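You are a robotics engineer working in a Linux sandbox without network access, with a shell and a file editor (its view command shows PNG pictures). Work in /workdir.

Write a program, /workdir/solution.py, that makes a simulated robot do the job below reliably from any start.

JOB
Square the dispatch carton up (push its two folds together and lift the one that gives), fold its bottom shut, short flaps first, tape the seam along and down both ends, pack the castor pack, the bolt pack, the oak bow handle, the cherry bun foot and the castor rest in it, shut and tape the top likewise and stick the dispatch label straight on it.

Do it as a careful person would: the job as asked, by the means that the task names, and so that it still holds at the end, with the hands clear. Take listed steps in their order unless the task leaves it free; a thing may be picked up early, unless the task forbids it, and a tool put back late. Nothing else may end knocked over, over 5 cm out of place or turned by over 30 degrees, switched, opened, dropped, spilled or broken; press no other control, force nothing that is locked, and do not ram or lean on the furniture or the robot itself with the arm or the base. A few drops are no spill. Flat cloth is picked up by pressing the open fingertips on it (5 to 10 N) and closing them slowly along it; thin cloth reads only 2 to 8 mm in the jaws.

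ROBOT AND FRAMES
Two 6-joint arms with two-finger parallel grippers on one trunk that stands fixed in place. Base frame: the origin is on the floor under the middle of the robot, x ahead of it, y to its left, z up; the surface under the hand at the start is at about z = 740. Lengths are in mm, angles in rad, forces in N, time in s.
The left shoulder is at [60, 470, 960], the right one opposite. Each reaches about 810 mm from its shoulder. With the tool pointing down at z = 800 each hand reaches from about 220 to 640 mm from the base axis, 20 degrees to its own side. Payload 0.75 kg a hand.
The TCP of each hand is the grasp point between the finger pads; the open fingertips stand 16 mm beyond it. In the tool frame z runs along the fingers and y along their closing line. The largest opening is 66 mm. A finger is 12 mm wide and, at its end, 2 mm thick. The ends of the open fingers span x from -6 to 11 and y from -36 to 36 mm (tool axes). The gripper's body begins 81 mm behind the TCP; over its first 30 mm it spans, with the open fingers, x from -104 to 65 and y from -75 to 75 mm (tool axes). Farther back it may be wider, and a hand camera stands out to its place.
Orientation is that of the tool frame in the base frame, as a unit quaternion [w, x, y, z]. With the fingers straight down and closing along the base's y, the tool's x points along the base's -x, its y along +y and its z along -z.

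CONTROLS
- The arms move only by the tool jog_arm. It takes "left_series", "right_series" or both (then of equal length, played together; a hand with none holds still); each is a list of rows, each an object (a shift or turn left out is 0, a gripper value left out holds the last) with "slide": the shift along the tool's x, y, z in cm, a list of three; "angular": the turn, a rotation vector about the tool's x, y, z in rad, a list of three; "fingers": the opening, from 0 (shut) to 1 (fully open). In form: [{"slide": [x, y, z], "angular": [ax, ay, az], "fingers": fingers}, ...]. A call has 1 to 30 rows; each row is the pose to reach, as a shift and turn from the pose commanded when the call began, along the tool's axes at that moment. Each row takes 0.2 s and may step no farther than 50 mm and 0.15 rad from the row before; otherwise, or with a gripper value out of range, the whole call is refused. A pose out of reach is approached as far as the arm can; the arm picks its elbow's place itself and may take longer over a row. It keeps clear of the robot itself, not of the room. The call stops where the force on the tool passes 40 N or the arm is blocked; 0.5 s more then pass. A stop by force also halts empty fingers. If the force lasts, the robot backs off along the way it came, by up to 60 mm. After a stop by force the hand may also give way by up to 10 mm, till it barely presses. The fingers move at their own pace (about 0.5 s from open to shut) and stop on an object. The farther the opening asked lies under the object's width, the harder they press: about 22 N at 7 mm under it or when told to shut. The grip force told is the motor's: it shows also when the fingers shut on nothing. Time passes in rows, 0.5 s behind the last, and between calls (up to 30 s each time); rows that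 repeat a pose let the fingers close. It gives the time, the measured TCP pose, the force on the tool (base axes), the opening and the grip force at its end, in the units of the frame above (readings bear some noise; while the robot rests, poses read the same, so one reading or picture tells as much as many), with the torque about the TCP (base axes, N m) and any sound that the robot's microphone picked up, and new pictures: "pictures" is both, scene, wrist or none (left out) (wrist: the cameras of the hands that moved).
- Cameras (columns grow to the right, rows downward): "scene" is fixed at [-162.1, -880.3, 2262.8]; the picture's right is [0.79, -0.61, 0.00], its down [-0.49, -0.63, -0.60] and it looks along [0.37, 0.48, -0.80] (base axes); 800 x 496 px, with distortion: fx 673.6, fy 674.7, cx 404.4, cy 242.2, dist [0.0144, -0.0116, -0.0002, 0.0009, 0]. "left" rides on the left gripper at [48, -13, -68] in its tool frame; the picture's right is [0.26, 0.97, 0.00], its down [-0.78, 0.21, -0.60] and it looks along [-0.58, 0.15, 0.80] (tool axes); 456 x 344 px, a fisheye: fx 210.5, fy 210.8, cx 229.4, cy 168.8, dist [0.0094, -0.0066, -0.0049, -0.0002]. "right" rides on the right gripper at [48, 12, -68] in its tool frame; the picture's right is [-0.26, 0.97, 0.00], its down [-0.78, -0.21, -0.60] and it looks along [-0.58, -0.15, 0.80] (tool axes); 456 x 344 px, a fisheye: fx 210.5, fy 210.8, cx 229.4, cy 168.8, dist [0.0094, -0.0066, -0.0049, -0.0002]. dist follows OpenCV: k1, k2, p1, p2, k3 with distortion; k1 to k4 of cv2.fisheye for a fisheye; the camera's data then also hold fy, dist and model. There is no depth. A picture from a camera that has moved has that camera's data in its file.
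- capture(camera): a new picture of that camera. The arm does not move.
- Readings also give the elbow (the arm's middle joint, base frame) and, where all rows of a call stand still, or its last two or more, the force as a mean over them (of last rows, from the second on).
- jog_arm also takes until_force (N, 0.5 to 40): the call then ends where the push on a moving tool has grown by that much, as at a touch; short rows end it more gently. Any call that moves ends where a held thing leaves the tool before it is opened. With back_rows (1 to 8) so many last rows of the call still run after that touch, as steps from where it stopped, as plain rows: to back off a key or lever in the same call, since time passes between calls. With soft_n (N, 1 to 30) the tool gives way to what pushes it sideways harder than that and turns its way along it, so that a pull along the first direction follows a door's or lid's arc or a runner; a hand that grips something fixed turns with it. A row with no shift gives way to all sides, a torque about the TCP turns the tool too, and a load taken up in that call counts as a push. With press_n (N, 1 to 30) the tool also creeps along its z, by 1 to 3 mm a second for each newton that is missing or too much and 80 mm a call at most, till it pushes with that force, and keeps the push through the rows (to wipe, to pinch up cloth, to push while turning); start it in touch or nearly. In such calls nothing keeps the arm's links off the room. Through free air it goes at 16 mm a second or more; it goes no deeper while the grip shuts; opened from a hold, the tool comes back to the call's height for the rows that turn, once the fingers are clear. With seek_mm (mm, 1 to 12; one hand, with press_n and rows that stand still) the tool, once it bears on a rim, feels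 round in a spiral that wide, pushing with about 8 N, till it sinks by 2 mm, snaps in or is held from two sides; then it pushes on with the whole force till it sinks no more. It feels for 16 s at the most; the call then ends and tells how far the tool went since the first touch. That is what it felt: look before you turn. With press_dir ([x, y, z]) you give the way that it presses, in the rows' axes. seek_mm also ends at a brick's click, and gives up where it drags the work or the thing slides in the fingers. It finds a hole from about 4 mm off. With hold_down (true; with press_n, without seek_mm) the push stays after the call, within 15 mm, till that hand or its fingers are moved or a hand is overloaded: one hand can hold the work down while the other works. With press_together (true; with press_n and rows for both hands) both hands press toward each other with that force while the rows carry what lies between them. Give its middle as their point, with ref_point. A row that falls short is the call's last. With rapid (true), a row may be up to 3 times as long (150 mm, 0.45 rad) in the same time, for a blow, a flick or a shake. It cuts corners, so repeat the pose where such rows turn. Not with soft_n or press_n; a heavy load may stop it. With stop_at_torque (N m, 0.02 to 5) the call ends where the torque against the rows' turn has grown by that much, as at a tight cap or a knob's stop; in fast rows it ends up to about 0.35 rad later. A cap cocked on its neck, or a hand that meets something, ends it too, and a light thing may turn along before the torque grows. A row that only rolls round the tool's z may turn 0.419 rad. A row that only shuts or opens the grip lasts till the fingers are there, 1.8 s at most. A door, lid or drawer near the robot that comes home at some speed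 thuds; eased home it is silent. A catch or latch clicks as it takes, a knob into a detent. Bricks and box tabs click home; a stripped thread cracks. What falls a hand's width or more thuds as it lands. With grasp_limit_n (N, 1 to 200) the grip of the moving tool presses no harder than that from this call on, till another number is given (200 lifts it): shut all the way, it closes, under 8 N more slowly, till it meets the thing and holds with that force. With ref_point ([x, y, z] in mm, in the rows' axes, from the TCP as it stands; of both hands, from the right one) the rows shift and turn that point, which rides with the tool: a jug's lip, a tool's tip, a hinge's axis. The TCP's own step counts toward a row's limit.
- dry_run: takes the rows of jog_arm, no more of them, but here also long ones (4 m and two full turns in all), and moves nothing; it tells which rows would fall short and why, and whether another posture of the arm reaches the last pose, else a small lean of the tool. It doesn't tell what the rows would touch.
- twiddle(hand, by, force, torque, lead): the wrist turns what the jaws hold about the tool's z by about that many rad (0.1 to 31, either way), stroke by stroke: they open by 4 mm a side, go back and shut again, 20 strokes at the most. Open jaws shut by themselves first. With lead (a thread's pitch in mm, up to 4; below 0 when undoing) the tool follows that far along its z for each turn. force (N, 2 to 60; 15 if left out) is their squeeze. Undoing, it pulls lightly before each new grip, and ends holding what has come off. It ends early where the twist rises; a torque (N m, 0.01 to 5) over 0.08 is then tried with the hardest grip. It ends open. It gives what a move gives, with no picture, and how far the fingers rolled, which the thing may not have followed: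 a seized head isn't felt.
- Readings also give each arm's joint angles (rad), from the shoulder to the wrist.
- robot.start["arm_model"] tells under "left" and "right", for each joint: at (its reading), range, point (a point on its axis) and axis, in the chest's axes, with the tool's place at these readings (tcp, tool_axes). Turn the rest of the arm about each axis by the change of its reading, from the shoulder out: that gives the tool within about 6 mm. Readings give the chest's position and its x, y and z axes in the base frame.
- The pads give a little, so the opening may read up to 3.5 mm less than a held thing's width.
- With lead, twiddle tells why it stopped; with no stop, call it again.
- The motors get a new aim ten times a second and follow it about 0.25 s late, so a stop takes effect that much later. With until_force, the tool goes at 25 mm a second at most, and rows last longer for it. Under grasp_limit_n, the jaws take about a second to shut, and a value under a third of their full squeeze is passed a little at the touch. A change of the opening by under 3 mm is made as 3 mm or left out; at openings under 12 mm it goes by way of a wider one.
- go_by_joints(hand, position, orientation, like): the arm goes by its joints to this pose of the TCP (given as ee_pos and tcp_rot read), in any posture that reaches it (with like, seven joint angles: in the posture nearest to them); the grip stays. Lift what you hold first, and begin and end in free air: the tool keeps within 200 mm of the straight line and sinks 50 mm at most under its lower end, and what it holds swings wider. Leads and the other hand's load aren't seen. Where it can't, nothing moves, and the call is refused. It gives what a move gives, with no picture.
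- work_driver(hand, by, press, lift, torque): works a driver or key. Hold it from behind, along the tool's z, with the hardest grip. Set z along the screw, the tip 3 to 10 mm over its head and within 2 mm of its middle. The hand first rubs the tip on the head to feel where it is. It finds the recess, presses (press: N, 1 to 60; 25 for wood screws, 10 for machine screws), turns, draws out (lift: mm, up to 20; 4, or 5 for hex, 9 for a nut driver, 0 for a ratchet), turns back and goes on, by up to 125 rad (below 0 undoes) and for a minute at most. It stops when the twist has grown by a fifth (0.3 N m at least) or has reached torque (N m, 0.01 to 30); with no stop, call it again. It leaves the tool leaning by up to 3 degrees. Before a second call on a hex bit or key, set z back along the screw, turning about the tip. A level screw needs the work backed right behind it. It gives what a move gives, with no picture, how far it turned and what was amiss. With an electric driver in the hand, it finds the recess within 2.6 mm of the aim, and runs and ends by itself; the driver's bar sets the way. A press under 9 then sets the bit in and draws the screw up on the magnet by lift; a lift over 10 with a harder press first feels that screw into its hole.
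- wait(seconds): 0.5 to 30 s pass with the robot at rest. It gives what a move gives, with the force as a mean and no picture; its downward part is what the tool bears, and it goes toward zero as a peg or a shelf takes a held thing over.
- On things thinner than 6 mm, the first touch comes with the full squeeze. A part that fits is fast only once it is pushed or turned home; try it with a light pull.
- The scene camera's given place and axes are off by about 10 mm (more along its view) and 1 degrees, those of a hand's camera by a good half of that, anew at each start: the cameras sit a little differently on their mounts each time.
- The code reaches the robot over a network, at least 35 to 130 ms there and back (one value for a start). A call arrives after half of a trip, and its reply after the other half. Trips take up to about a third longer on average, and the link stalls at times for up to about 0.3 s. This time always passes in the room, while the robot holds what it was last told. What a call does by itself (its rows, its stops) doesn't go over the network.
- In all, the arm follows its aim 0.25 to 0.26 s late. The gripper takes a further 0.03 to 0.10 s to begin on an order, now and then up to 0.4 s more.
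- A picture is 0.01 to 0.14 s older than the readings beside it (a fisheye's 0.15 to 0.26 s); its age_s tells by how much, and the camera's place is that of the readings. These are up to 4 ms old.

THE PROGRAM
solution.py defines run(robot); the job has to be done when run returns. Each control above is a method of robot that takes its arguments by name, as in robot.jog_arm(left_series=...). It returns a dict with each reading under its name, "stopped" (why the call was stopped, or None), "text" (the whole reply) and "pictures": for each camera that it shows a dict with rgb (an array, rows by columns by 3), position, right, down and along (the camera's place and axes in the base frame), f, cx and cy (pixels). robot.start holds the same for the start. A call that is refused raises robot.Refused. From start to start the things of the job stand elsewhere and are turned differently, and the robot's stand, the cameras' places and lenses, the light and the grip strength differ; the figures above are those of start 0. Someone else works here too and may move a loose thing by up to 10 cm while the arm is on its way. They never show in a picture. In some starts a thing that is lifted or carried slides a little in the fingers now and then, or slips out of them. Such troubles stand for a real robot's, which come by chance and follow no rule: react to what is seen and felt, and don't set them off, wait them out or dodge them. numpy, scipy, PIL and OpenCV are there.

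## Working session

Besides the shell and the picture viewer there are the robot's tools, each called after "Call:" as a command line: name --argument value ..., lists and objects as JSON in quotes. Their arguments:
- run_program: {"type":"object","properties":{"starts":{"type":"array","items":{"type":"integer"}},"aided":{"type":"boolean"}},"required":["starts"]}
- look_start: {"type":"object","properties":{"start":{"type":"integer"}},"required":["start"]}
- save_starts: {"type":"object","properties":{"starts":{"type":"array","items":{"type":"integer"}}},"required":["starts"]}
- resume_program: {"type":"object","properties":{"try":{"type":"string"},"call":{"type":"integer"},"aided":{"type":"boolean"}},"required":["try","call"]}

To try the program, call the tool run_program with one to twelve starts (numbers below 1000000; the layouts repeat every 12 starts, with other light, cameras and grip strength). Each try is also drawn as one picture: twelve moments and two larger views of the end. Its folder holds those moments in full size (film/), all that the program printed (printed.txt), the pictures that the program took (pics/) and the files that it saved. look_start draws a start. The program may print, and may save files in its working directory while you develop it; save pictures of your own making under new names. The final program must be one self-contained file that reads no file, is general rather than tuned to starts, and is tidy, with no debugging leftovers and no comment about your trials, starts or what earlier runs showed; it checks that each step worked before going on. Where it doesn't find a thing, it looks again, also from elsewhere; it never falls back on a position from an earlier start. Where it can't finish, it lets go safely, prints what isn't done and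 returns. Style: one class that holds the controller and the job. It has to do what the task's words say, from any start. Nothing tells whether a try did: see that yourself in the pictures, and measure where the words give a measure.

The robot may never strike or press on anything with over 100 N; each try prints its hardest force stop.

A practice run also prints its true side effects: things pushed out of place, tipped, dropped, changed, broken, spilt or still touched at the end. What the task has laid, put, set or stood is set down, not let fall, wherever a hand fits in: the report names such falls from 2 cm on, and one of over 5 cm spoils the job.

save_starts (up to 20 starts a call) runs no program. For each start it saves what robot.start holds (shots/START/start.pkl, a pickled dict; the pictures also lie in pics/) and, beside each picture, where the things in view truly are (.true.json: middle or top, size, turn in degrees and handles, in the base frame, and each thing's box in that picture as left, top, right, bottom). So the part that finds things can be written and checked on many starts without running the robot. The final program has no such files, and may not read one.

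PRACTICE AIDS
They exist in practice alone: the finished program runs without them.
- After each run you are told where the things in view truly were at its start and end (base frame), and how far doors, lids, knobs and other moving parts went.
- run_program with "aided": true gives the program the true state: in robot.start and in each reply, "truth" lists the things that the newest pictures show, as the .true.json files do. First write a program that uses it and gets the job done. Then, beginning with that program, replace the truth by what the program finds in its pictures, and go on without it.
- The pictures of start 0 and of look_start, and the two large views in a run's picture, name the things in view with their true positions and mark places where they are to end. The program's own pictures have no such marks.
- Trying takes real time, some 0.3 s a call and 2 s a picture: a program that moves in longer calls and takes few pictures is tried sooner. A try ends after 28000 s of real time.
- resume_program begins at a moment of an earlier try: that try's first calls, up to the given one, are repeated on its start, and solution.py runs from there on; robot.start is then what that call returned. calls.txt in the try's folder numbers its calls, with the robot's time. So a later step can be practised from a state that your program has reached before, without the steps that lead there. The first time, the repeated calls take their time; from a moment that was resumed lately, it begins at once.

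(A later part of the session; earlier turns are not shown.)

```bash
cd /workdir; cat dev/p3.py dev/p4.py dev/p8.py
```

```text
    # ------------------------------------------------------------ squaring up

    def at_fold(self, y, z, lean, push=(0, 0), opening=0):
        """The right-hand fingertip on the line along which the flat carton is pushed."""
        C = Rz(self.flat[2])
        tip = vec(-25, y + opening / 2 * cosd(lean), z + opening / 2 * sind(lean))
        return at_tip(vec(*self.flat[:2], TABLE) + C @ tip, C @ Rx(lean) @ DOWN, opening, C @ vec(0, *push))

    def on_line(self, h):
        return (Rz(-self.flat[2]) @ (self.tip(h) - vec(*self.flat[:2], TABLE)))[1:]

    def look_for_flat(self, angles):
        for back, high in ((110, 1100), (60, 1060), (150, 1140)):
            middle = vec(*self.flat[:2], TABLE) - 60 * Rz(self.flat[2]) @ Y
            eyes = {h: vec(middle[0] - back, middle[1] + 190 * SIDE[h], high) for h in HANDS}
            cams = self.peek(middle, eyes)
            flat, share = max((self.locate(cams, flat_solids, np.r_[self.flat[:3], angle], TAN, 120, 24)
                               for angle in angles), key=lambda found: found[1])
            self.P('   flat', flat, share)
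            if share > 0.65:
                self.flat = flat
                return
        raise Trouble("the carton was not found")

    def make_room(self):
        """Rake the flat carton's right end nearer where the tape roll is in the right hand's way."""
        h, roll = "right", gun_solids(self.find_gun())[0].mean(0)
        for _ in range(3):
            C, origin = Rz(self.flat[2]), vec(*self.flat[:2], TABLE)
            x, y, _ = C.T @ (roll - origin)
            self.P('   roll', x, y)
            if np.hypot(x + 25, min(0, y + 365)) > 66:
                return
            R = leaning(self.flat[2] + 10, 22)
            ways = [at_tip(origin + C @ vec(along, -245, up), R, 0, (0, 0, -push)) for along, up, push in (
                (160, 110, 0), (160, 20, 0), (160, 2, 0), (155, 2, 2), (x + 78, 2, 2), (x + 88, 8, 0), (x + 88, 110, 0))]
            self.swing({h: ways})
            self.move({h: ways[1:]}, step=15)
            self.look_for_flat([2])

    def brace(self):
        """Set the left fingertip down behind the left fold, after easing aside what lies there."""
        at, high = self.at_fold, 100 + WIDTH * sind(self.flat[3])
        for _ in range(3):
            self.swing({"left": [at(135, 100, -8), at(128, 0, -30)], "right": [at(-303, high, 20)]}, hold=1)
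            flat, share = self.locate([self.sight(h) for h in HANDS], flat_solids, self.flat, TAN, 30, 0)
            self.P('   hover', flat - self.flat, share)
            if share > 0.3 and norm(flat[:2] - self.flat[:2]) < 14:
                break
            self.look_for_flat([self.flat[3]])
        if self.flat[3] < 8:
            self.move({"left": [at(112, 50, 12), at(112, 16, 12), at(138, 14, 12), at(142, 6, 12), at(172, 6, 12)],
                       "right": [at(-301, 20, 20)]}, step=20)
        self.move({"left": [at(134, 8, -14)]}, step=20)
        self.move({"left": [at(130, 4, -20), at(128, 2, -30), at(128, 0, -30, (0, -4))]}, step=8)
        if self.on_line("left")[1] > 6:
            raise Trouble("the left fingertip did not come down on the table")

    def break_folds(self, force, height):
        """Push the two folds together and lift the right one."""
        at = self.at_fold
        self.move({"right": [at(-300, 4, 20), at(-300, 2, 20), at(-300, 0, 20, (0, -4))]}, step=8)
        stop, low = self.on_line("left"), self.on_line("right")[1] + height
        self.P('   table', self.on_line("left"), self.on_line("right"))
        self.move({"left": [at(*stop, -30, (0, -0.7 * force))], "right": [at(-300, low, 20)]}, step=10)
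        fold = stop[0] - 413
        self.move({"left": [at(*stop, -30, (-0.8 * force, -0.7 * force))],
                   "right": [at(fold, low, 20), at(fold, low, 20, (force, 0)),
                             at(fold + 2, 25, 16, (force, 1)), at(fold + 5, 45, 2, (force, 1))]}, step=8)
        self.show('lift'); self.P('   ', self.on_line("left"), self.on_line("right"))
        if self.on_line("left")[0] - self.on_line("right")[0] < 390 or self.on_line("right")[1] < 30:
            raise Trouble("the folds did not give")
        self.flat[:2] += Rz(self.flat[2])[:2, 1] * (self.on_line("left")[0] - 123)

        def raised(angle, push, lean):
            return at(-125 - WIDTH * cosd(angle), 7 + WIDTH * sind(angle), lean, (push, 0))

        self.move({"left": [at(123, stop[1], -30, (-8, -9))],
                   "right": [raised(25, 11, 15), raised(40, 9, 25)]}, step=15)
        self.show('40'); self.P('   ', self.on_line("left"), self.on_line("right"))
        if not 360 < self.on_line("left")[0] - self.on_line("right")[0] < 388:
            raise Trouble("the fold did not come up")
        self.move({"left": [at(123, stop[1], -30, (-6, -8))], "right": [raised(55, 3, 30)]}, step=15)
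        self.move({"left": [at(123, stop[1], -30, (-2, -4))],
                   "right": [raised(40, 2, 25), raised(20, 0, 15), at(-305, 70, 12), at(-305, 100, 12)]}, step=20)
        self.flat[3] = 15

    def bend_folds(self):
        """Hook the raised fold and take it over the top and well past square, for it springs back."""
        at, lean, first = self.at_fold, 12, self.flat[3] - 3
        low = self.on_line("left")[1]

        def hook(angle, push=(0, 0), slid=0, up=0, back=0):
            angle = max(angle, first)
            tipped = np.interp(angle, [110, 160], [lean, 0])
            hang = FULL_OPEN * sind(tipped)
            y = -LENGTH / 2 - WIDTH * cosd(angle) - BOARD * min(1, 1 / np.tan(np.radians(angle / 2)))
            y += hang * (np.tan(np.radians(tipped)) - np.tan(np.radians(max(0, angle - 90))))
            return at(y + slid - back, 7 + WIDTH * sind(angle) - hang + up, tipped, push, FULL_OPEN)

        shift = max(range(0, -171, -10), key=lambda slid: -abs(self.flat[1] + slid + 70) / 1000 + min(
            self.posture("left", [at(123 + slid, 0, -42)])[0], self.posture("right", [hook(133, slid=slid)])[0]))
        self.move({"right": [hook(0, up=60, back=15), hook(0, back=15), hook(0)]}, step=20)
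        self.move({"left": [at(123, low, -30, (-6, -6))],
                   "right": [hook(13, (8, 0)), hook(20, (8, 0)), hook(40, (7, 0)), hook(55, (6, -1))]}, step=15)
        self.show('hook55')
        self.move({"left": [at(123, low + 4, -30, (-4, 0))], "right": [hook(58, (4, -3))]}, step=8)
        slides = [(62, 0.4 * shift), (70, 0.8 * shift), (80, 0.95 * shift), (90, shift)]
        self.move({"left": [at(123 + slid, low + 4, -30 if angle < 75 else -42, (-4, 0)) for angle, slid in slides],
                   "right": [hook(angle, (4, -3), slid) for angle, slid in slides]}, step=15)
        self.move({"right": [hook(90, (2, -8), shift)]}, step=15)
        self.show('90')
        self.move({"left": [at(150 + shift, 30, -42), at(210 + shift, 100, -42), at(200, 150, -30)]})
        self.move({"right": [hook(angle, (0, -5), shift) for angle in np.linspace(90, 133, 6)]}, step=20)
        self.show('133')
        self.call("wait", seconds=15)
        self.move({"right": [hook(angle, (0, -2), shift) for angle in (125, 115, 105, 97)]
                   + [hook(95, slid=shift, up=40, back=15), hook(95, slid=shift - 60, up=70)]}, step=25)
        self.flat[:2] += Rz(self.flat[2])[:2, 1] * shift

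    def square_up(self):
        self.flat = np.r_[self.calibrate(), 2]
        self.make_room()
        for force, height in ((20, 8), (23, 6), (23, 10), (21, 7), (23, 8)):
            try:
                self.brace()
                if self.flat[3] < 8:
                    self.break_folds(force, height)
                self.bend_folds()
                self.box, self.roll = self.flat[:3] + (0, 0, 90), 90
                self.find_box()
                if abs(self.rack) < 12:
                    return
            except Trouble as trouble:
                self.P('  !!', trouble)
                self.draw_back()
            self.roll = None
            self.look_for_flat((2, 16, 45, 75))
        raise Trouble("the carton did not stay square")

    # ------------------------------------------------------------ carrying the carton

    def both(self, *ways, **options):
        """Move through waypoints that are each given for the same hands."""
        return self.move({h: [w[h] for w in ways] for h in ways[0]}, **options)

    def carry(self, stages, spot, tilt, opening, force=7):
        """Press both hands on the end walls, at a spot (across, up), and take the carton through
        stages (middle, heading, roll about the seam, push downward)."""
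        def hand(h, spin, stage, force=0, out=0, up=0):
            middle, head, roll, down = stage
            a, b, c = (Rz(head) @ Rx(roll)).T
            inward = -SIDE[h] * a
            R = axes(inward * cosd(tilt) + c * sind(tilt), spin * np.cross(c, inward))
            if not opening:
                R = Rz(min(0, 110 - head)) @ R
            tip = middle - inward * (LENGTH / 2 + 3 + out) + spot[0] * b + spot[1] * c + up * Z
            return at_tip(tip, R, opening, force * inward - down * Z)

        def route(h, spin):
            return [hand(h, spin, stages[0], out=35, up=50)] + [hand(h, spin, stage) for stage in stages]

        def merit(h, spin):
            lowest = min((p + HAND_OUTLINE @ R.T)[:, 2].min() for p, R, *_ in route(h, spin))
            return self.posture(h, route(h, spin))[0] + min(0, lowest - TABLE - 55) / 100

        def hands(stage, **how):
            return {h: hand(h, spins[h], stage, **how) for h in HANDS}

        spins = {h: max((1, -1), key=lambda spin: merit(h, spin)) for h in HANDS}
        self.swing({h: route(h, spins[h]) for h in HANDS})
        self.both(hands(stages[0], out=20))
        self.both(hands(stages[0]), hands(stages[0], force=force), step=10)
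        if abs(norm((self.tip("left") - self.tip("right"))[:2]) - LENGTH - 2 * BOARD) > 16:
            raise Trouble("the hands did not meet the carton's ends")
        if stages[-1][2] != self.roll:
            self.expect(stages[-1][2] % 360)
        self.both(*[hands(stage, force=force) for stage in stages[1:-1]], step=25)
        self.both(hands(stages[-1], force=force), step=8)
        self.box = vec(*stages[-1][0][:2], stages[-1][1])
        self.both(hands(stages[-1]), hands(stages[-1], out=15), hands(stages[-1], out=30, up=40), step=15)

    def blend(self, place, k, height):
        """Middle and heading of the carton a part of the way to another place."""
        x, y, head = self.box + k * (place - self.box)
        return vec(x, y, TABLE + height), head

    def tumble(self):
        """Tip the carton a quarter turn away from the robot, over an edge that stays on the
        table, and bring it back to MIDDLE."""
        start = self.roll
        edge, spot, tilt = {90: (vec(0, -88, REACH), (52, 0), 8), 180: (vec(0, 88, REACH), (-52, 0), 8),
                            270: (vec(0, 88, -53), (-52, 42), -14)}[start]
        pivot = vec(440, MIDDLE[1], TABLE)
        arc = [(pivot - Rz(90) @ Rx(roll) @ edge, 90, roll) for roll in range(start, start + 91, 10)]
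        before, after = arc[0][0][2] - TABLE, arc[-1][0][2] - TABLE
        stages = [(*self.blend(vec(*arc[0][0][:2], 90), k, before + up), start, 0)
                  for k, up in ((0, 0), (0, 8), (0.5, 8), (1, 8))]
        stages += [(*stage, 1.5) for stage in arc]
        stages += [(vec(x, MIDDLE[1], TABLE + after + up), 90, start + 90, 0)
                   for x, up in ((arc[-1][0][0], 6), (MIDDLE[0], 6), (MIDDLE[0], 0))]
        self.carry(stages, spot, tilt, 44)
        self.find_box()

    def turn_to(self, roll):
        for _ in range(6):
            if self.roll == roll:
                return
            self.insist(self.tumble)
        raise Trouble("the carton could not be turned over")

    def shift(self, place):
        """Slide the standing carton to another place."""
        spot, tilt = (-22, 8) if self.roll else (38, -14)
        stages = [(*self.blend(place, k, CENTRE_HEIGHT[self.roll] + up), self.roll, 0)
                  for k, up in ((0, 0), (0, 8), (0.33, 8), (0.67, 8), (1, 8), (1, 0))]
        self.carry(stages, (0, spot), tilt, 0)
        self.find_box()

    def is_at(self, place, slack=20):
        return norm(self.box[:2] - place[:2]) < slack and abs(self.box[2] - place[2]) < slack / 2.5

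    def bring_to(self, place):
        for _ in range(4):
            if self.is_at(place):
                return
            self.insist(self.shift, place)
        raise Trouble("the carton could not be moved")

    # ------------------------------------------------------------ flaps

    def finger(self, point, R, opening=0, push=(0, 0, 0)):
        """Fingertips at a point of the standing carton's frame (along, across, up)."""
        S = Rz(self.box[2])
        return at_tip(vec(*self.box[:2], TABLE) + S @ vec(*point), S @ R, opening, S @ vec(*push))

    def fold_short_flaps(self):
        """Take both short flaps well past level, so that they spring back to it."""
        def at(angle, out=0, up=0, force=1):
            radius = np.interp(angle, [0, 90], [60, 48])
            along = LENGTH / 2 - radius * sind(angle) + 6 * cosd(angle) + out
            high = self.rim - 4 + radius * cosd(angle) + 6 * sind(angle) + up
            push = force * min(3.5, angle / 14)
            lean = np.interp(angle, [0, 90, 140, 160], [42, 32, 15, 3])
            return {h: self.finger((SIDE[h] * along, 0, high), leaning(90 + 90 * SIDE[h], lean, -135 * SIDE[h]), 0,
                                   (-SIDE[h] * push * cosd(angle), 0, -push * sind(angle))) for h in HANDS}

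        self.bring_to(MIDDLE)
        ways = [at(0, 35)] + [at(angle) for angle in range(0, 161, 10)]
        self.swing({h: [w[h] for w in ways] for h in HANDS})
        self.both(*ways[1:], step=15)
        self.call("wait", seconds=6)
        depth = max(self.on_box(self.tip(h))[2] for h in HANDS)
        self.show('140 depth %.0f' % depth)
        self.both(at(115, force=0.5), at(90, 0, 10, 0), at(90, 20, 35, 0), at(90, 90, 110, 0), step=25)
        self.bends[self.upper, 0] = 89
        if not self.find_box() or depth > -25:
            raise Trouble("the short flaps were not creased")

    def fold_long_flaps(self):
        """The right hand holds the carton by one long flap while the left creases the other, and
        the left holds it down while the right creases its own."""
        def at(h, inward, up, angle=0, push=0):
            R = leaning(-90, 35, 90) if h == "right" else Rx(18) @ leaning(180, 30)
            return self.finger((SIDE[h] * 18, SIDE[h] * (inward - WIDTH / 2), self.rim + up), R, 0,
                               push * vec(0, SIDE[h] * cosd(angle), -sind(angle)))

        def hold(up, opening):
            return self.finger((-25, WIDTH / 2 + 2, self.rim + 58 + up), leaning(0, 0, 180), opening)

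        def crease(h):
            for way in ((8, 66, 10, 3), (28, 64, 27, 3.7), (45, 53, 45, 3.7), (57, 38, 60, 3.7), (61, 22, 75, 4)):
                self.move({h: [at(h, *way)]}, step=15)
                self.make_up(h)
            self.move({h: [at(h, 60, 6, 90, 5), at(h, 60, 5, 90, 11)]}, step=10)
            self.show('flat %.0f' % self.on_box(self.tip(h))[2])
            if not -12 < self.on_box(self.tip(h))[2] < 16:
                raise Trouble("a long flap did not come down flat")

        self.bring_to(BENCH)
        self.swing({"left": [at("left", -30, 125), at("left", 60, 5)], "right": [hold(70, 50), at("right", 60, 5)]})
        self.move({"left": [at("left", -25, 66)], "right": [hold(0, 50)]})
        self.grip({"right": 0}, 4)
        self.expect(self.roll, self.upper, (89, 52))
        crease("left")
        self.move({"right": [hold(0, 30)] * 2 + [hold(45, 30), at("right", -35, 110), at("right", -25, 66)]})
        crease("right")
        self.call("wait", seconds=3)
        self.trim = {h: np.zeros(6) for h in HANDS}
        self.move({h: [at(h, 55, 10, 90, 3), at(h, 35, 45), at(h, 0, 110)] for h in HANDS}, step=20)
        if not self.find_box():
            raise Trouble("the long flaps were not creased")


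    # ------------------------------------------------------------ the job

    def shut(self):
        """Fold the upper end of the standing carton shut, short flaps first."""
        self.insist(self.fold_short_flaps)
        self.insist(self.fold_long_flaps)

    def have_gun(self):
        if self.holds("right") and self.width("right") < HANDLE / 2:
            self.forget_load("right")
        if not self.holds("right"):
            self.take_gun()

    def lay_tape(self):
        if self.holds("right") and not self.is_at(BENCH, 40):
            self.put_gun_back()
        if not self.holds("right"):
            self.bring_to(BENCH)
        self.have_gun()
        self.find_box()
        if not self.is_at(BENCH, 40):
            raise Trouble("the carton has moved")
        self.tape()
        self.find_box()
        if self.bends[self.upper, 1] < 90:
            raise Trouble("the tape does not hold the flaps")

    def return_gun(self):
        if self.gun_rest:
            self.have_gun()
            self.measure_gun()
            self.put_gun_back()

    def seal(self):
        self.insist(self.lay_tape, tries=4)
        self.insist(self.return_gun)

    def close_bottom(self):
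        self.turn_to(180)
        self.shut()

    def turn_over(self):
        self.bring_to(MIDDLE)
        self.turn_to(0)

    def put_label_on(self):
        if not self.holds("right"):
            self.bring_to(BENCH)
            self.take_label()
        self.find_box()
        self.stick_label()
        return self.label_skew()

    def label(self):
        if self.insist(self.put_label_on) > 8:
            raise Trouble("the label lies askew")

    def let_go(self):
        """Put down what the hands hold, as well as can be, and take them clear."""
        self.draw_back()
        try:
            if self.gun_rest and self.width("right") > HANDLE / 2:
                self.put_gun_back()
            if self.holds("left"):
                sole, R = self.carried["left"].mean(0), leaning(0, 12)
                ways = [(vec(400, 330, TABLE + up) - R @ sole, R) for up in (150, 0)]
                self.swing({"left": ways})
                self.move({"left": ways[1:]}, step=10)
            self.grip({h: FULL_OPEN for h in HANDS})
        except Trouble:
            pass
        self.draw_back()

    def run(self):
        steps = (("square the carton up", self.square_up), ("fold its bottom shut", self.close_bottom),
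                 ("tape the bottom", self.seal), ("stand it upright", self.turn_over), ("pack it", self.pack),
                 ("fold its top shut", self.shut), ("tape the top", self.seal), ("label it", self.label))
        for k, (_, step) in enumerate(steps):
            try:
                step()
            except Trouble as trouble:
                self.let_go()
                print(f"Stopped because {trouble}. Not done: {', '.join(name for name, _ in steps[k:])}.")
                return
        print("The carton is packed, taped and labelled.")
```

```bash
cd /workdir; cat dev/p5.py dev/p6.py dev/p7.py
```

```text
    # ------------------------------------------------------------ taping

    def locate(self, cams, model, x, tint, span, turn):
        """Pose of a thing on the table within a span and a turn from x, and how well it fits."""
        if self.roll is not None:
            cams = [dict(cam, mask=cam["mask"] * ~fill(cam, self.solids, 5)) for cam in cams]
        if span > 40:
            x = search(cams, model, x, tint, span, np.arange(-turn, turn + 1, 8))
        x = search(cams, model, x, tint, 30, range(-8, 9, 4))
        return fit(cams, model, x, tint, vec(20, 20, 10, 10)[:len(x)], (8, 4, 3), 5)

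    def find_thing(self, name, model, tint, places):
        """Look for a thing of the table's right part at one place after the other."""
        for x, y in places:
            eye = vec(np.clip(x - 40, 330, 500), y, 1090)
            cams = self.peek(vec(x, y, TABLE + 40), {"right": eye}, 18)
            spot, share = max((self.locate(cams, model, vec(x + ahead, y, 0), tint, 120, 48)
                               for ahead in (-70, 70)), key=lambda found: found[1])
            self.P('   find', name, spot, share)
            if share > 0.65:
                return spot
        raise Trouble(f"the {name} was not found")

    def find_gun(self):
        return self.find_thing("tape gun", gun_solids, TAN, ((450, -350), (540, -330), (380, -400), (480, -480)))

    def gun_grasp(self, gun):
        """The pose that holds the gun's handle where it lies, and the one well above it."""
        p = vec(*gun[:2], TABLE + 31)
        above = vec(p[0], min(p[1], -365), p[2] + 200)
        options = [[(point, leaning(gun[2] + turn, 33, 180)) for point in (p, above)] for turn in (0, -4, 4, -8, 8)]
        return max(options, key=lambda ways: min(0.03, self.posture("right", ways)[2]))

    def take_gun(self):
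        h, gun = "right", self.find_gun()
        (p, R), above = self.gun_grasp(gun)
        self.swing({h: [(p + 130 * Z - 30 * X, R, 50), (p, R), above]}, hold=1)
        for up in (60, 0):
            seen, share = self.locate([self.sight(h)], gun_solids, gun, TAN, 30, 0)
            self.P('   near', seen - gun, share)
            if share < 0.45 or norm(seen[:2] - gun[:2]) > 15:
                raise Trouble("the tape gun is not where it was")
            if up:
                gun = seen
                (p, R), above = self.gun_grasp(gun)
            self.move({h: [(p + up * (Z - X / 3), R)]}, step=20)
        self.grip({h: 0}, 4)
        if abs(self.width(h) - HANDLE) > 5:
            self.grip({h: 50})
            raise Trouble("the tape gun's handle was missed")
        self.gun_rest = self.gun_rest or ((p, R), above)
        self.load[h] = (5.5, R.T @ Rz(gun[2]) @ vec(55, 20, 0))
        self.hold_gun_at(vec(0, -2, 55, 0))
        self.move({h: [(p + 30 * Z, R)]}, step=8)
        self.move({h: [above]}, step=15)
        self.measure_gun()

    @staticmethod
    def gun_in_tool(x):
        """Place and axes of the gripped gun: x tells how far it has slid ahead and across, and its
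        angles to the fingers and to their pads."""
        A = Ry(x[2]) @ np.column_stack([Z, -Y, X]) @ Rz(x[3])
        return A @ vec(x[0], 0, x[1]), A

    def hold_gun_at(self, x):
        p, A = self.gun_in_tool(x)
        self.gun, self.gun_grip = (p + A @ ROLLER, A), x
        self.contact["right"], self.carried["right"] = self.gun[0], p + GUN_OUTLINE @ A.T

    def measure_gun(self):
        def model(x):
            p, A = self.gun_in_tool(x)
            return [p + solid @ A.T for solid in GUN]

        if self.width("right") < HANDLE / 2:
            raise Trouble("the tape gun has slipped out")
        view = self.look("right")
        cam = dict(self.seat(view), mask=self.clear_part(view))
        x, share = max((fit([cam], model, self.gun_grip + (0, 0, turn, 0), TAN, vec(5, 5, 5, 2), (20, 10, 5), 3)
                        for turn in (0, -8, 8)), key=lambda found: found[1])
        self.P('   in hand', x, share); self.showgun('measured')
        if share > 0.5:
            self.hold_gun_at(x)

    def put_gun_back(self):
        h, ((p, R), above) = "right", self.gun_rest
        self.swing({h: [above, (p, R)]})
        self.move({h: [(p + 40 * Z, R)]}, step=20)
        self.move({h: [(p, R)]}, step=8)
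        self.forget_load(h)
        self.grip({h: 0}, 2)
        self.grip({h: 50})
        self.gun_rest = None
        self.move({h: [(p + 40 * Z - 14 * X, R), (p + 150 * Z - 30 * X, R)]}, step=20)

    def roller(self, along, up, lean, push=(0, 0)):
        """The gun with its roller over the seam; it leans forward and pushes (along, up)."""
        roller, A = self.gun
        S = Rz(self.box[2])
        R = S @ Rz(180) @ Ry(-lean) @ np.column_stack([-Z, X, -Y]) @ A.T
        p = vec(*self.box[:2], TABLE) + S @ vec(along, 0, self.rim + up)
        return p - R @ roller, R, 0, S @ vec(push[0], 0, push[1])

    def roller_at(self):
        """Where the roller is: along the seam, across it and over it."""
        p, R = self.pose("right")
        return self.on_box(p + R @ self.gun[0])

    def tape(self):
        """Up one end, along the seam and down the other end, where leaning the gun back cuts."""
        def astride(up, push=0):
            return self.finger((45 + up / 5, 0, self.rim + 6 + up), leaning(180, 33), FULL_OPEN, (0, 0, -push))

        def aside(up, push=0):
            return self.finger((45, -62, self.rim + 4 + up), Rx(35) @ leaning(180, 25), 0, (0, 0, -push))

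        def roll(*ways, step=10):
            """Tells whether tape was heard coming off the roll."""
            before = len(self.heard)
            self.move({"right": [self.roller(*way) for way in ways]}, step=step)
            self.showgun(ways[-1])
            return "rip" in self.heard[before:]

        self.swing({"left": [astride(85), astride(0), aside(0)]})
        self.move({"left": [astride(50)]})
        self.make_up("left")
        self.move({"left": [astride(30, 2), astride(0, 9), astride(0, 14)]}, step=10)
        self.P('   astride %.0f' % self.on_box(self.tip("left"))[2])
        if not -10 < self.on_box(self.tip("left"))[2] < 20:
            raise Trouble("the flaps could not be held down")
        self.expect(self.roll, self.upper, (90, 90))
        self.swing({"right": [self.roller(*way) for way in (
            (-200, 0, -35), (-135, -60, -35), (-120, 16, -5), (-60, 13, 20), (60, 13, 25), (135, -48, 62))]})
        self.measure_gun()
        roll((-160, -56, -35), step=20)
        roll((-135, -54, -35), (-135, -52, -35, (8, 1)))
        laid = [roll((-135, -45, -35, (8, 3)), (-135, -6, -25, (7, 3)))]
        laid += [roll((-134, 12, -15, (3, 3)), (-124, 16, -5, (2, -1)), (-114, 13, 5, (2, -8)),
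                      (-95, 13, 15, (2, -14)), (-65, 13, 20, (2, -14)))]
        self.move({"left": [astride(0), astride(20), aside(25), aside(5)]}, step=20)
        self.move({"left": [aside(0, 4), aside(0, 15)]}, step=10)
        laid += [roll((0, 13, 22, (2, -14)), (60, 13, 25, (2, -13)), (100, 13, 35, (2, -11)), step=15)]
        top = self.roller_at()[2]
        roll((114, 13, 48, (2, -7)), (126, 12, 56, (2, -5)), (135, 4, 62, (1, -4)), (136, -8, 62, (-1, -3)))
        for lead in (8, 16, 24, 32):
            if self.roller_at()[2] > top - 14:
                roll((136 + lead, -10, 62, (-1, -3)))
        laid += [roll((135, -12, 62, (-9, -2)), (135, -50, 62, (-9, -2))) and self.roller_at()[2] < -35]
        before = len(self.heard)
        roll((135, -52, 48, (-7, -1)), (135, -53, 42, (-7, -1)), (136, -55, 36, (-6, -1)))
        roll((165, -50, 35), (185, 30, 35), step=20)
        self.trim["left"] = np.zeros(6)
        self.move({"left": [aside(0), aside(30), aside(120)]}, step=25)
        if not all(laid) or "snap" not in self.heard[before:]:
            raise Trouble(f"the tape was not laid all the way and cut {laid}")


    # ------------------------------------------------------------ packing

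    def fit_item(self, cams, item, x, span):
        def model(x):
            return lying(item.shape, x)

        middle = vec(*x[:2], TABLE + item.size[2] / 2)
        cams = [cam for cam in cams if sample(cam["mask"], project(cam, middle[None]))[0] > 0.5] or cams
        x = search(cams, model, x, item.tint, span, [0] if item.round else range(0, 180, 12))
        x, share = fit(cams, model, x, item.tint, vec(20, 20, 0.1 if item.round else 20), (6, 3), 4)
        return x, share - 0.1 / len(cams) ** 2

    def spot_item(self, cams, item):
        """The place on the table that looks most like an item, and how well it fits."""
        spots = grid(np.arange(200, 800, 8), np.arange(-150, 620, 8), [TABLE + 25])
        spots = spots[[gap(spot[None], self.box, self.bulk) > 15 for spot in spots]]
        ring, score = lathe((item.size[0] / 2 + 14, 0))[::2], 0
        for cam in cams:
            image = tinted(cam["rgb"], item.tint, 2)
            around = np.percentile(sample(image, project(cam, spots[:, None] + ring)), 65, axis=1)
            score = np.maximum(score, sample(image * cam["mask"], project(cam, spots)) - np.maximum(around, 0))
        found = [(None, 0)]
        while len(found) < 9 and score.max() > 22:
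            peak = spots[score.argmax()]
            score[np.linalg.norm(spots - peak, axis=1) < 45] = 0
            found.append(self.fit_item(cams, item, np.r_[peak[:2], 0], item.size[0] / 2))
        self.cands = sorted(found, key=lambda f: -f[1])[:3]
        return max(found, key=lambda f: f[1])

    def survey(self, items):
        """Look over the table's left part till the first of these items is found."""
        cams = []
        for target, eye in (((430, 330), (390, 330, 1100)), ((600, 260), (500, 260, 1080)),
                            ((350, 250), (330, 300, 1060)), ((480, 450), (420, 430, 1080)),
                            ((620, 80), (500, 180, 1100)), ((250, 120), (280, 220, 1080))):
            cam, = self.peek(vec(*target, TABLE), {"left": vec(*eye)}, 18)
            cams.append(dict(cam, mask=cam["mask"] * ~fill(cam, self.solids, 5)))
            if len(cams) < 2:
                continue
            for item in items:
                spot, share = self.spot_item(cams, item)
                self.spots[item.name] = spot if share > 0.62 - 0.03 * len(cams) else None
            if self.spots[items[0].name] is not None:
                return

    def best_grasp(self, item, spot):
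        """How good the best grasp of an item is, its two poses above and round the item, and where
        the middle of the item's underside then lies in the tool."""
        high = 10 + min(12, item.size[2] / 3)
        others = [(self.spots[other.name], other.size * (0.5, 0.5, 1)) for other in ITEMS
                  if other is not item and self.spots.get(other.name) is not None]
        options = []
        for head in spot[2] + np.arange(0, 360, 20 if item.round else 180):
            for side in (0,) if item.round else (0, -12, 12):
                R = Rz(head) @ Rx(side) @ leaning(0, item.lean)
                p = vec(*spot[:2], TABLE + high) - 6 * R[:, 2]
                ways, hand = [(p - 75 * R[:, 2], R), (p, R)], p + HAND_OUTLINE @ R.T
                room = min([20, gap(hand, self.box, self.bulk), *(gap(hand, *other) for other in others)])
                merit = self.posture("left", ways)[0]
                options.append((merit - abs(side) / 200 + (room - 20) / 100, merit > 0.03, ways))
        _, possible, ways = max(options, key=lambda option: option[0] + option[1])
        return possible, ways, 6 * Z - high * leaning(0, item.lean)[2]

    def pull_closer(self, item, spot, far):
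        """Bring an item from the edge of the reach to where the hand can take it from above: a pack
        that lies crosswise is raked by its far edge, anything else is gripped."""
        h, out = "left", heading(spot[:2] - shoulder("left")[:2])
        askew = 0 if item.round else wrap(spot[2] - out, 180)
        rake = item.size[1] > 30 and abs(askew) > 50
        turn = wrap(askew + 90, 180) if rake else askew - np.clip(askew, -30, 30) * (item.size[1] < 30)
        ahead, back = Rz(out + turn) @ X, -far * Rz(out) @ X
        tip = vec(*spot[:2], TABLE + 12) + rake * (ahead * (item.size[1] / 2 + 4) + (item.size[2] - 12) * Z)
        for lean in range(12, 41, 2):
            R = Rz(out + turn) @ Rx(-min(10, lean - 12) * sind(turn)) @ leaning(0, lean)
            if self.posture(h, [at_tip(tip + 45 * Z, R), at_tip(tip, R)])[0] > 0.05:
                break
        self.P('pull', item.name, rake, lean, turn, far)
        opening, push = (36, -4 * Z) if rake else (FULL_OPEN, None)
        self.swing({h: [at_tip(tip + 90 * Z - 25 * ahead, R, opening), at_tip(tip, R), at_tip(tip + back, R)]})
        self.move({h: [at_tip(tip + 45 * Z, R)]}, step=20)
        self.move({h: [at_tip(tip, R, opening, push)]}, step=12)
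        if not rake:
            self.grip({h: 0}, 4)
        self.move({h: [at_tip(tip + back, R, None, push)]}, step=12)
        self.grip({h: opening})
        self.move({h: [at_tip(tip + back + 90 * Z, R)]}, step=20)
        return spot + back

    def pick(self, item):
        """Take an item from the table."""
        h, spot = "left", self.spots[item.name]
        for _ in range(5):
            possible, ways, _ = self.best_grasp(item, spot)
            if not possible:
                home = unit(shoulder(h) * (1, 1, 0) - spot * (1, 1, 0))
                far = next((far for far in range(10, 200, 10) if self.best_grasp(item, spot + far * home)[0]), 150)
                spot = self.pull_closer(item, spot, far + 15)
                continue
            self.swing({h: [(*ways[0], FULL_OPEN), ways[1]]}, hold=1)
            before = spot
            spot, share = self.fit_item([self.sight(h)], item, spot, 36)
            if share < 0.45:
                raise Trouble(f"the {item.name} is not where it was")
            possible, (above, (p, R)), sole = self.best_grasp(item, spot)
            if possible and norm(spot[:2] - before[:2]) < 15 and norm(rotvec(R @ self.goal[h][1].T)) < 1:
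                break
        else:
            raise Trouble(f"the {item.name} is out of reach")
        self.move({h: [above, (p, R)]}, step=15)
        self.grip({h: 0}, 4)
        self.P('   grip %.1f' % self.width(h), self.pose(h)[0] - p)
        if abs(self.width(h) - item.grip) > 7 or self.pose(h)[0][2] > p[2] + 8:
            self.grip({h: FULL_OPEN})
            raise Trouble(f"the {item.name} was not gripped properly")
        self.carried[h] = sole + grid([-55, 55], [-25, 25], [0])
        self.move({h: [(p + 60 * Z, R)]}, step=15)

    def stow(self, item):
        """Set the held item down in the carton."""
        h, (along, across, base), half = "left", item.place, item.size[1] / 2
        sole = self.carried[h].mean(0)
        rail = vec(0, 0, -96) - sole
        tilt = min(range(36), key=lambda t: abs(norm(rail) * sind(t) + half * (1 - cosd(t)) - abs(across)))

        def way(k, up, opening=0):
            R = Rx(k * tilt * np.sign(across)) @ leaning(180, 24 + k * (item.lean - 24))
            bottom = vec(k * along, -(R @ rail)[1], FLOOR + base + half * sind(tilt) + up)
            return self.finger(bottom + R @ (TIP * Z - sole), R, opening)

        over = self.rim + FLAP + 20 - base
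        p, R = self.goal[h][:2]
        home = shoulder(h)[:2] - p[:2]
        self.move({h: [(vec(*(p[:2] + unit(home) * max(0, norm(home) - 480)), way(0, over)[0][2]), R)]}, step=25)
        if not self.fit_box([self.sight("right")]):
            self.find_box()
        self.swing({h: [way(0, over), way(1, 0)]})
        self.move({h: [way(1, 95 - base)]}, step=15)
        self.make_up(h)
        self.move({h: [way(1, 20), way(1, -3)]}, step=10)
        self.P('   down', self.pose(h)[0] - self.goal[h][0])
        if self.width(h) < 6:
            raise Trouble(f"the {item.name} has slipped out")
        opening = min(FULL_OPEN, self.width(h) + 12)
        self.grip({h: opening})
        self.forget_load(h)
        self.move({h: [way(1, 50, opening), way(1, 95 - base, opening), way(0, over, opening)]}, step=15)
        self.trim[h] = np.zeros(6)
        self.P(self.n, item.name, IT(self))

    def pack_first(self, items):
        """Pack the first of the items that are left; one that slips out over the carton is in it."""
        h, item, inside = "left", items[0], False
        for attempt in range(6):
            try:
                if not self.holds(h):
                    if attempt or self.spots.get(item.name) is None:
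                        self.survey(items)
                    if self.spots[item.name] is None:
                        break
                    self.pick(item)
                self.stow(item)
                inside = True
                break
            except Trouble as trouble:
                self.P('  !!', trouble)
                inside = gap(self.tip(h)[None], self.box, self.bulk + 100 * Z) < 0
                self.draw_back()
                if self.width(h) < 6:
                    self.forget_load(h)
                self.find_box()
        if not inside or self.holds(h):
            raise Trouble(f"the {item.name} could not be packed")
        self.spots[item.name] = None

    def pack(self):
        self.bring_to(MIDDLE)
        for k in range(len(ITEMS)):
            self.pack_first(ITEMS[k:])
        self.find_box()

    # ------------------------------------------------------------ the label

    def find_label(self):
        spot = self.find_thing("label", label_solids, WHITE, ((540, -500), (660, -460), (420, -530), (560, -390)))
        eye = vec(min(spot[0] - 70, 620), spot[1], 1010)
        cams = self.peek(vec(*spot[:2], LABEL_HEIGHT), {"right": eye}, 18)
        closer, share = self.locate(cams, label_solids, spot, WHITE, 30, 0)
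        self.P('   near', closer, share)
        return closer if share > 0.65 else spot

    @staticmethod
    def peeling(spot, roll):
        """The way to pinch the end of the label that sticks out of its feeder, and to peel it off."""
        ahead, R = Rz(spot[2]) @ X, leaning(spot[2], 62, roll)
        tip = vec(*spot[:2], LABEL_HEIGHT) - (LABEL[0] / 2 - PINCH) * ahead
        return [at_tip(tip + along * ahead + up * Z, R, opening) for along, up, opening in (
            (-45, 70, 36), (-35, 7, 36), (0, 4, 36), (4, 16, 0), (50, 85, 0), (50, 150, 0))]

    def laying(self, roll):
        """The way to lay the label down from its free end on, and to draw the fingers off it."""
        return [self.finger((along, LABEL_ACROSS, self.rim + up), leaning(0, 58, roll), opening)
                for along, up, opening in ((-12, 100, 0), (-12, 68, 0), (-25, 51, 0), (-35, 32, 0),
                                           (-41, 11, 0), (-43, 11, 9), (-85, 16, 9), (-100, 70, 9))]

    def take_label(self):
        h, spot = "right", self.find_label()
        roll = max((90, -90), key=lambda roll: min(
            self.posture(h, way)[0] for way in (self.peeling(spot, roll), self.laying(roll))))
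        ways = self.peeling(spot, roll)
        self.swing({h: ways})
        self.move({h: ways[1:2]}, step=20)
        self.make_up(h, (1, 1, 1))
        self.move({h: ways[2:3]}, step=10)
        self.grip({h: 0}, 4); LB(self, 'shut')
        self.move({h: ways[3:]}, step=10)
        self.trim[h] = np.zeros(6)
        self.carried[h], self.label_roll = grid([-38, 38], [-30, 30], [TIP + 80]), roll

    def stick_label(self):
        def dab(along, up=0, push=0, opening=0):
            return self.finger((along, LABEL_ACROSS, self.rim + 5 + up), leaning(180, 36), opening, (0, 0, -push))

        def dabs(spots, opening):
            return [dab(along, *way, opening) for along in spots for way in ((12, 0), (0, 0), (0, 8), (0, 0), (12, 0))]

        ways = self.laying(self.label_roll)
        self.swing({"right": ways, "left": [dab(90, 90), dab(30), dab(-45)]})
        self.make_up("right", (1, 1, 1)); LB(self, 'over')
        self.move({"right": ways[1:5]}, step=10); LB(self, 'lay')
        self.move({"left": [dab(40, 25)]}, step=20)
        self.make_up("left")
        self.move({"left": dabs((45, 25), 0) + [dab(5, 15), dab(5), dab(5, 0, 8)]}, step=12); LB(self, 'pressed')
        self.forget_load("right")
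        self.grip({"right": 9}); LB(self, 'open')
        self.move({"right": ways[5:]}, step=10); LB(self, 'off')
        self.move({"left": dabs((5, -15, -32, -48), 0)[3:]}, step=12); LB(self, 'wiped')
        self.move({"left": dabs((-48, -24, 0, 24, 48), 54) + [dab(60, 90, 0, 54)]}, step=12); LB(self, 'wiped')
        self.trim = {h: np.zeros(6) for h in HANDS}

    def label_skew(self):
        """By how many degrees the label on the carton lies askew."""
        def model(x):
            return lying([block(*LABEL, 0.5)], x, TABLE + self.rim + BOARD)

        self.find_box()
        place = self.finger((0, LABEL_ACROSS, self.rim), DOWN)[0] - TIP * Z
        cams = self.peek(place, {"left": place + vec(-20, 60, 210)})
        x = search(cams, model, np.r_[place[:2], self.box[2]], WHITE, 60, range(-40, 41, 8))
        x, share = fit(cams, model, x, WHITE, vec(20, 20, 10), (8, 4, 3), 5)
        self.P('   label', self.on_box(np.r_[x[:2], 0]), x[2] - self.box[2], share)
        if share < 0.5:
            raise Trouble("the label is not on the carton")
        return abs(x[2] - self.box[2])
```

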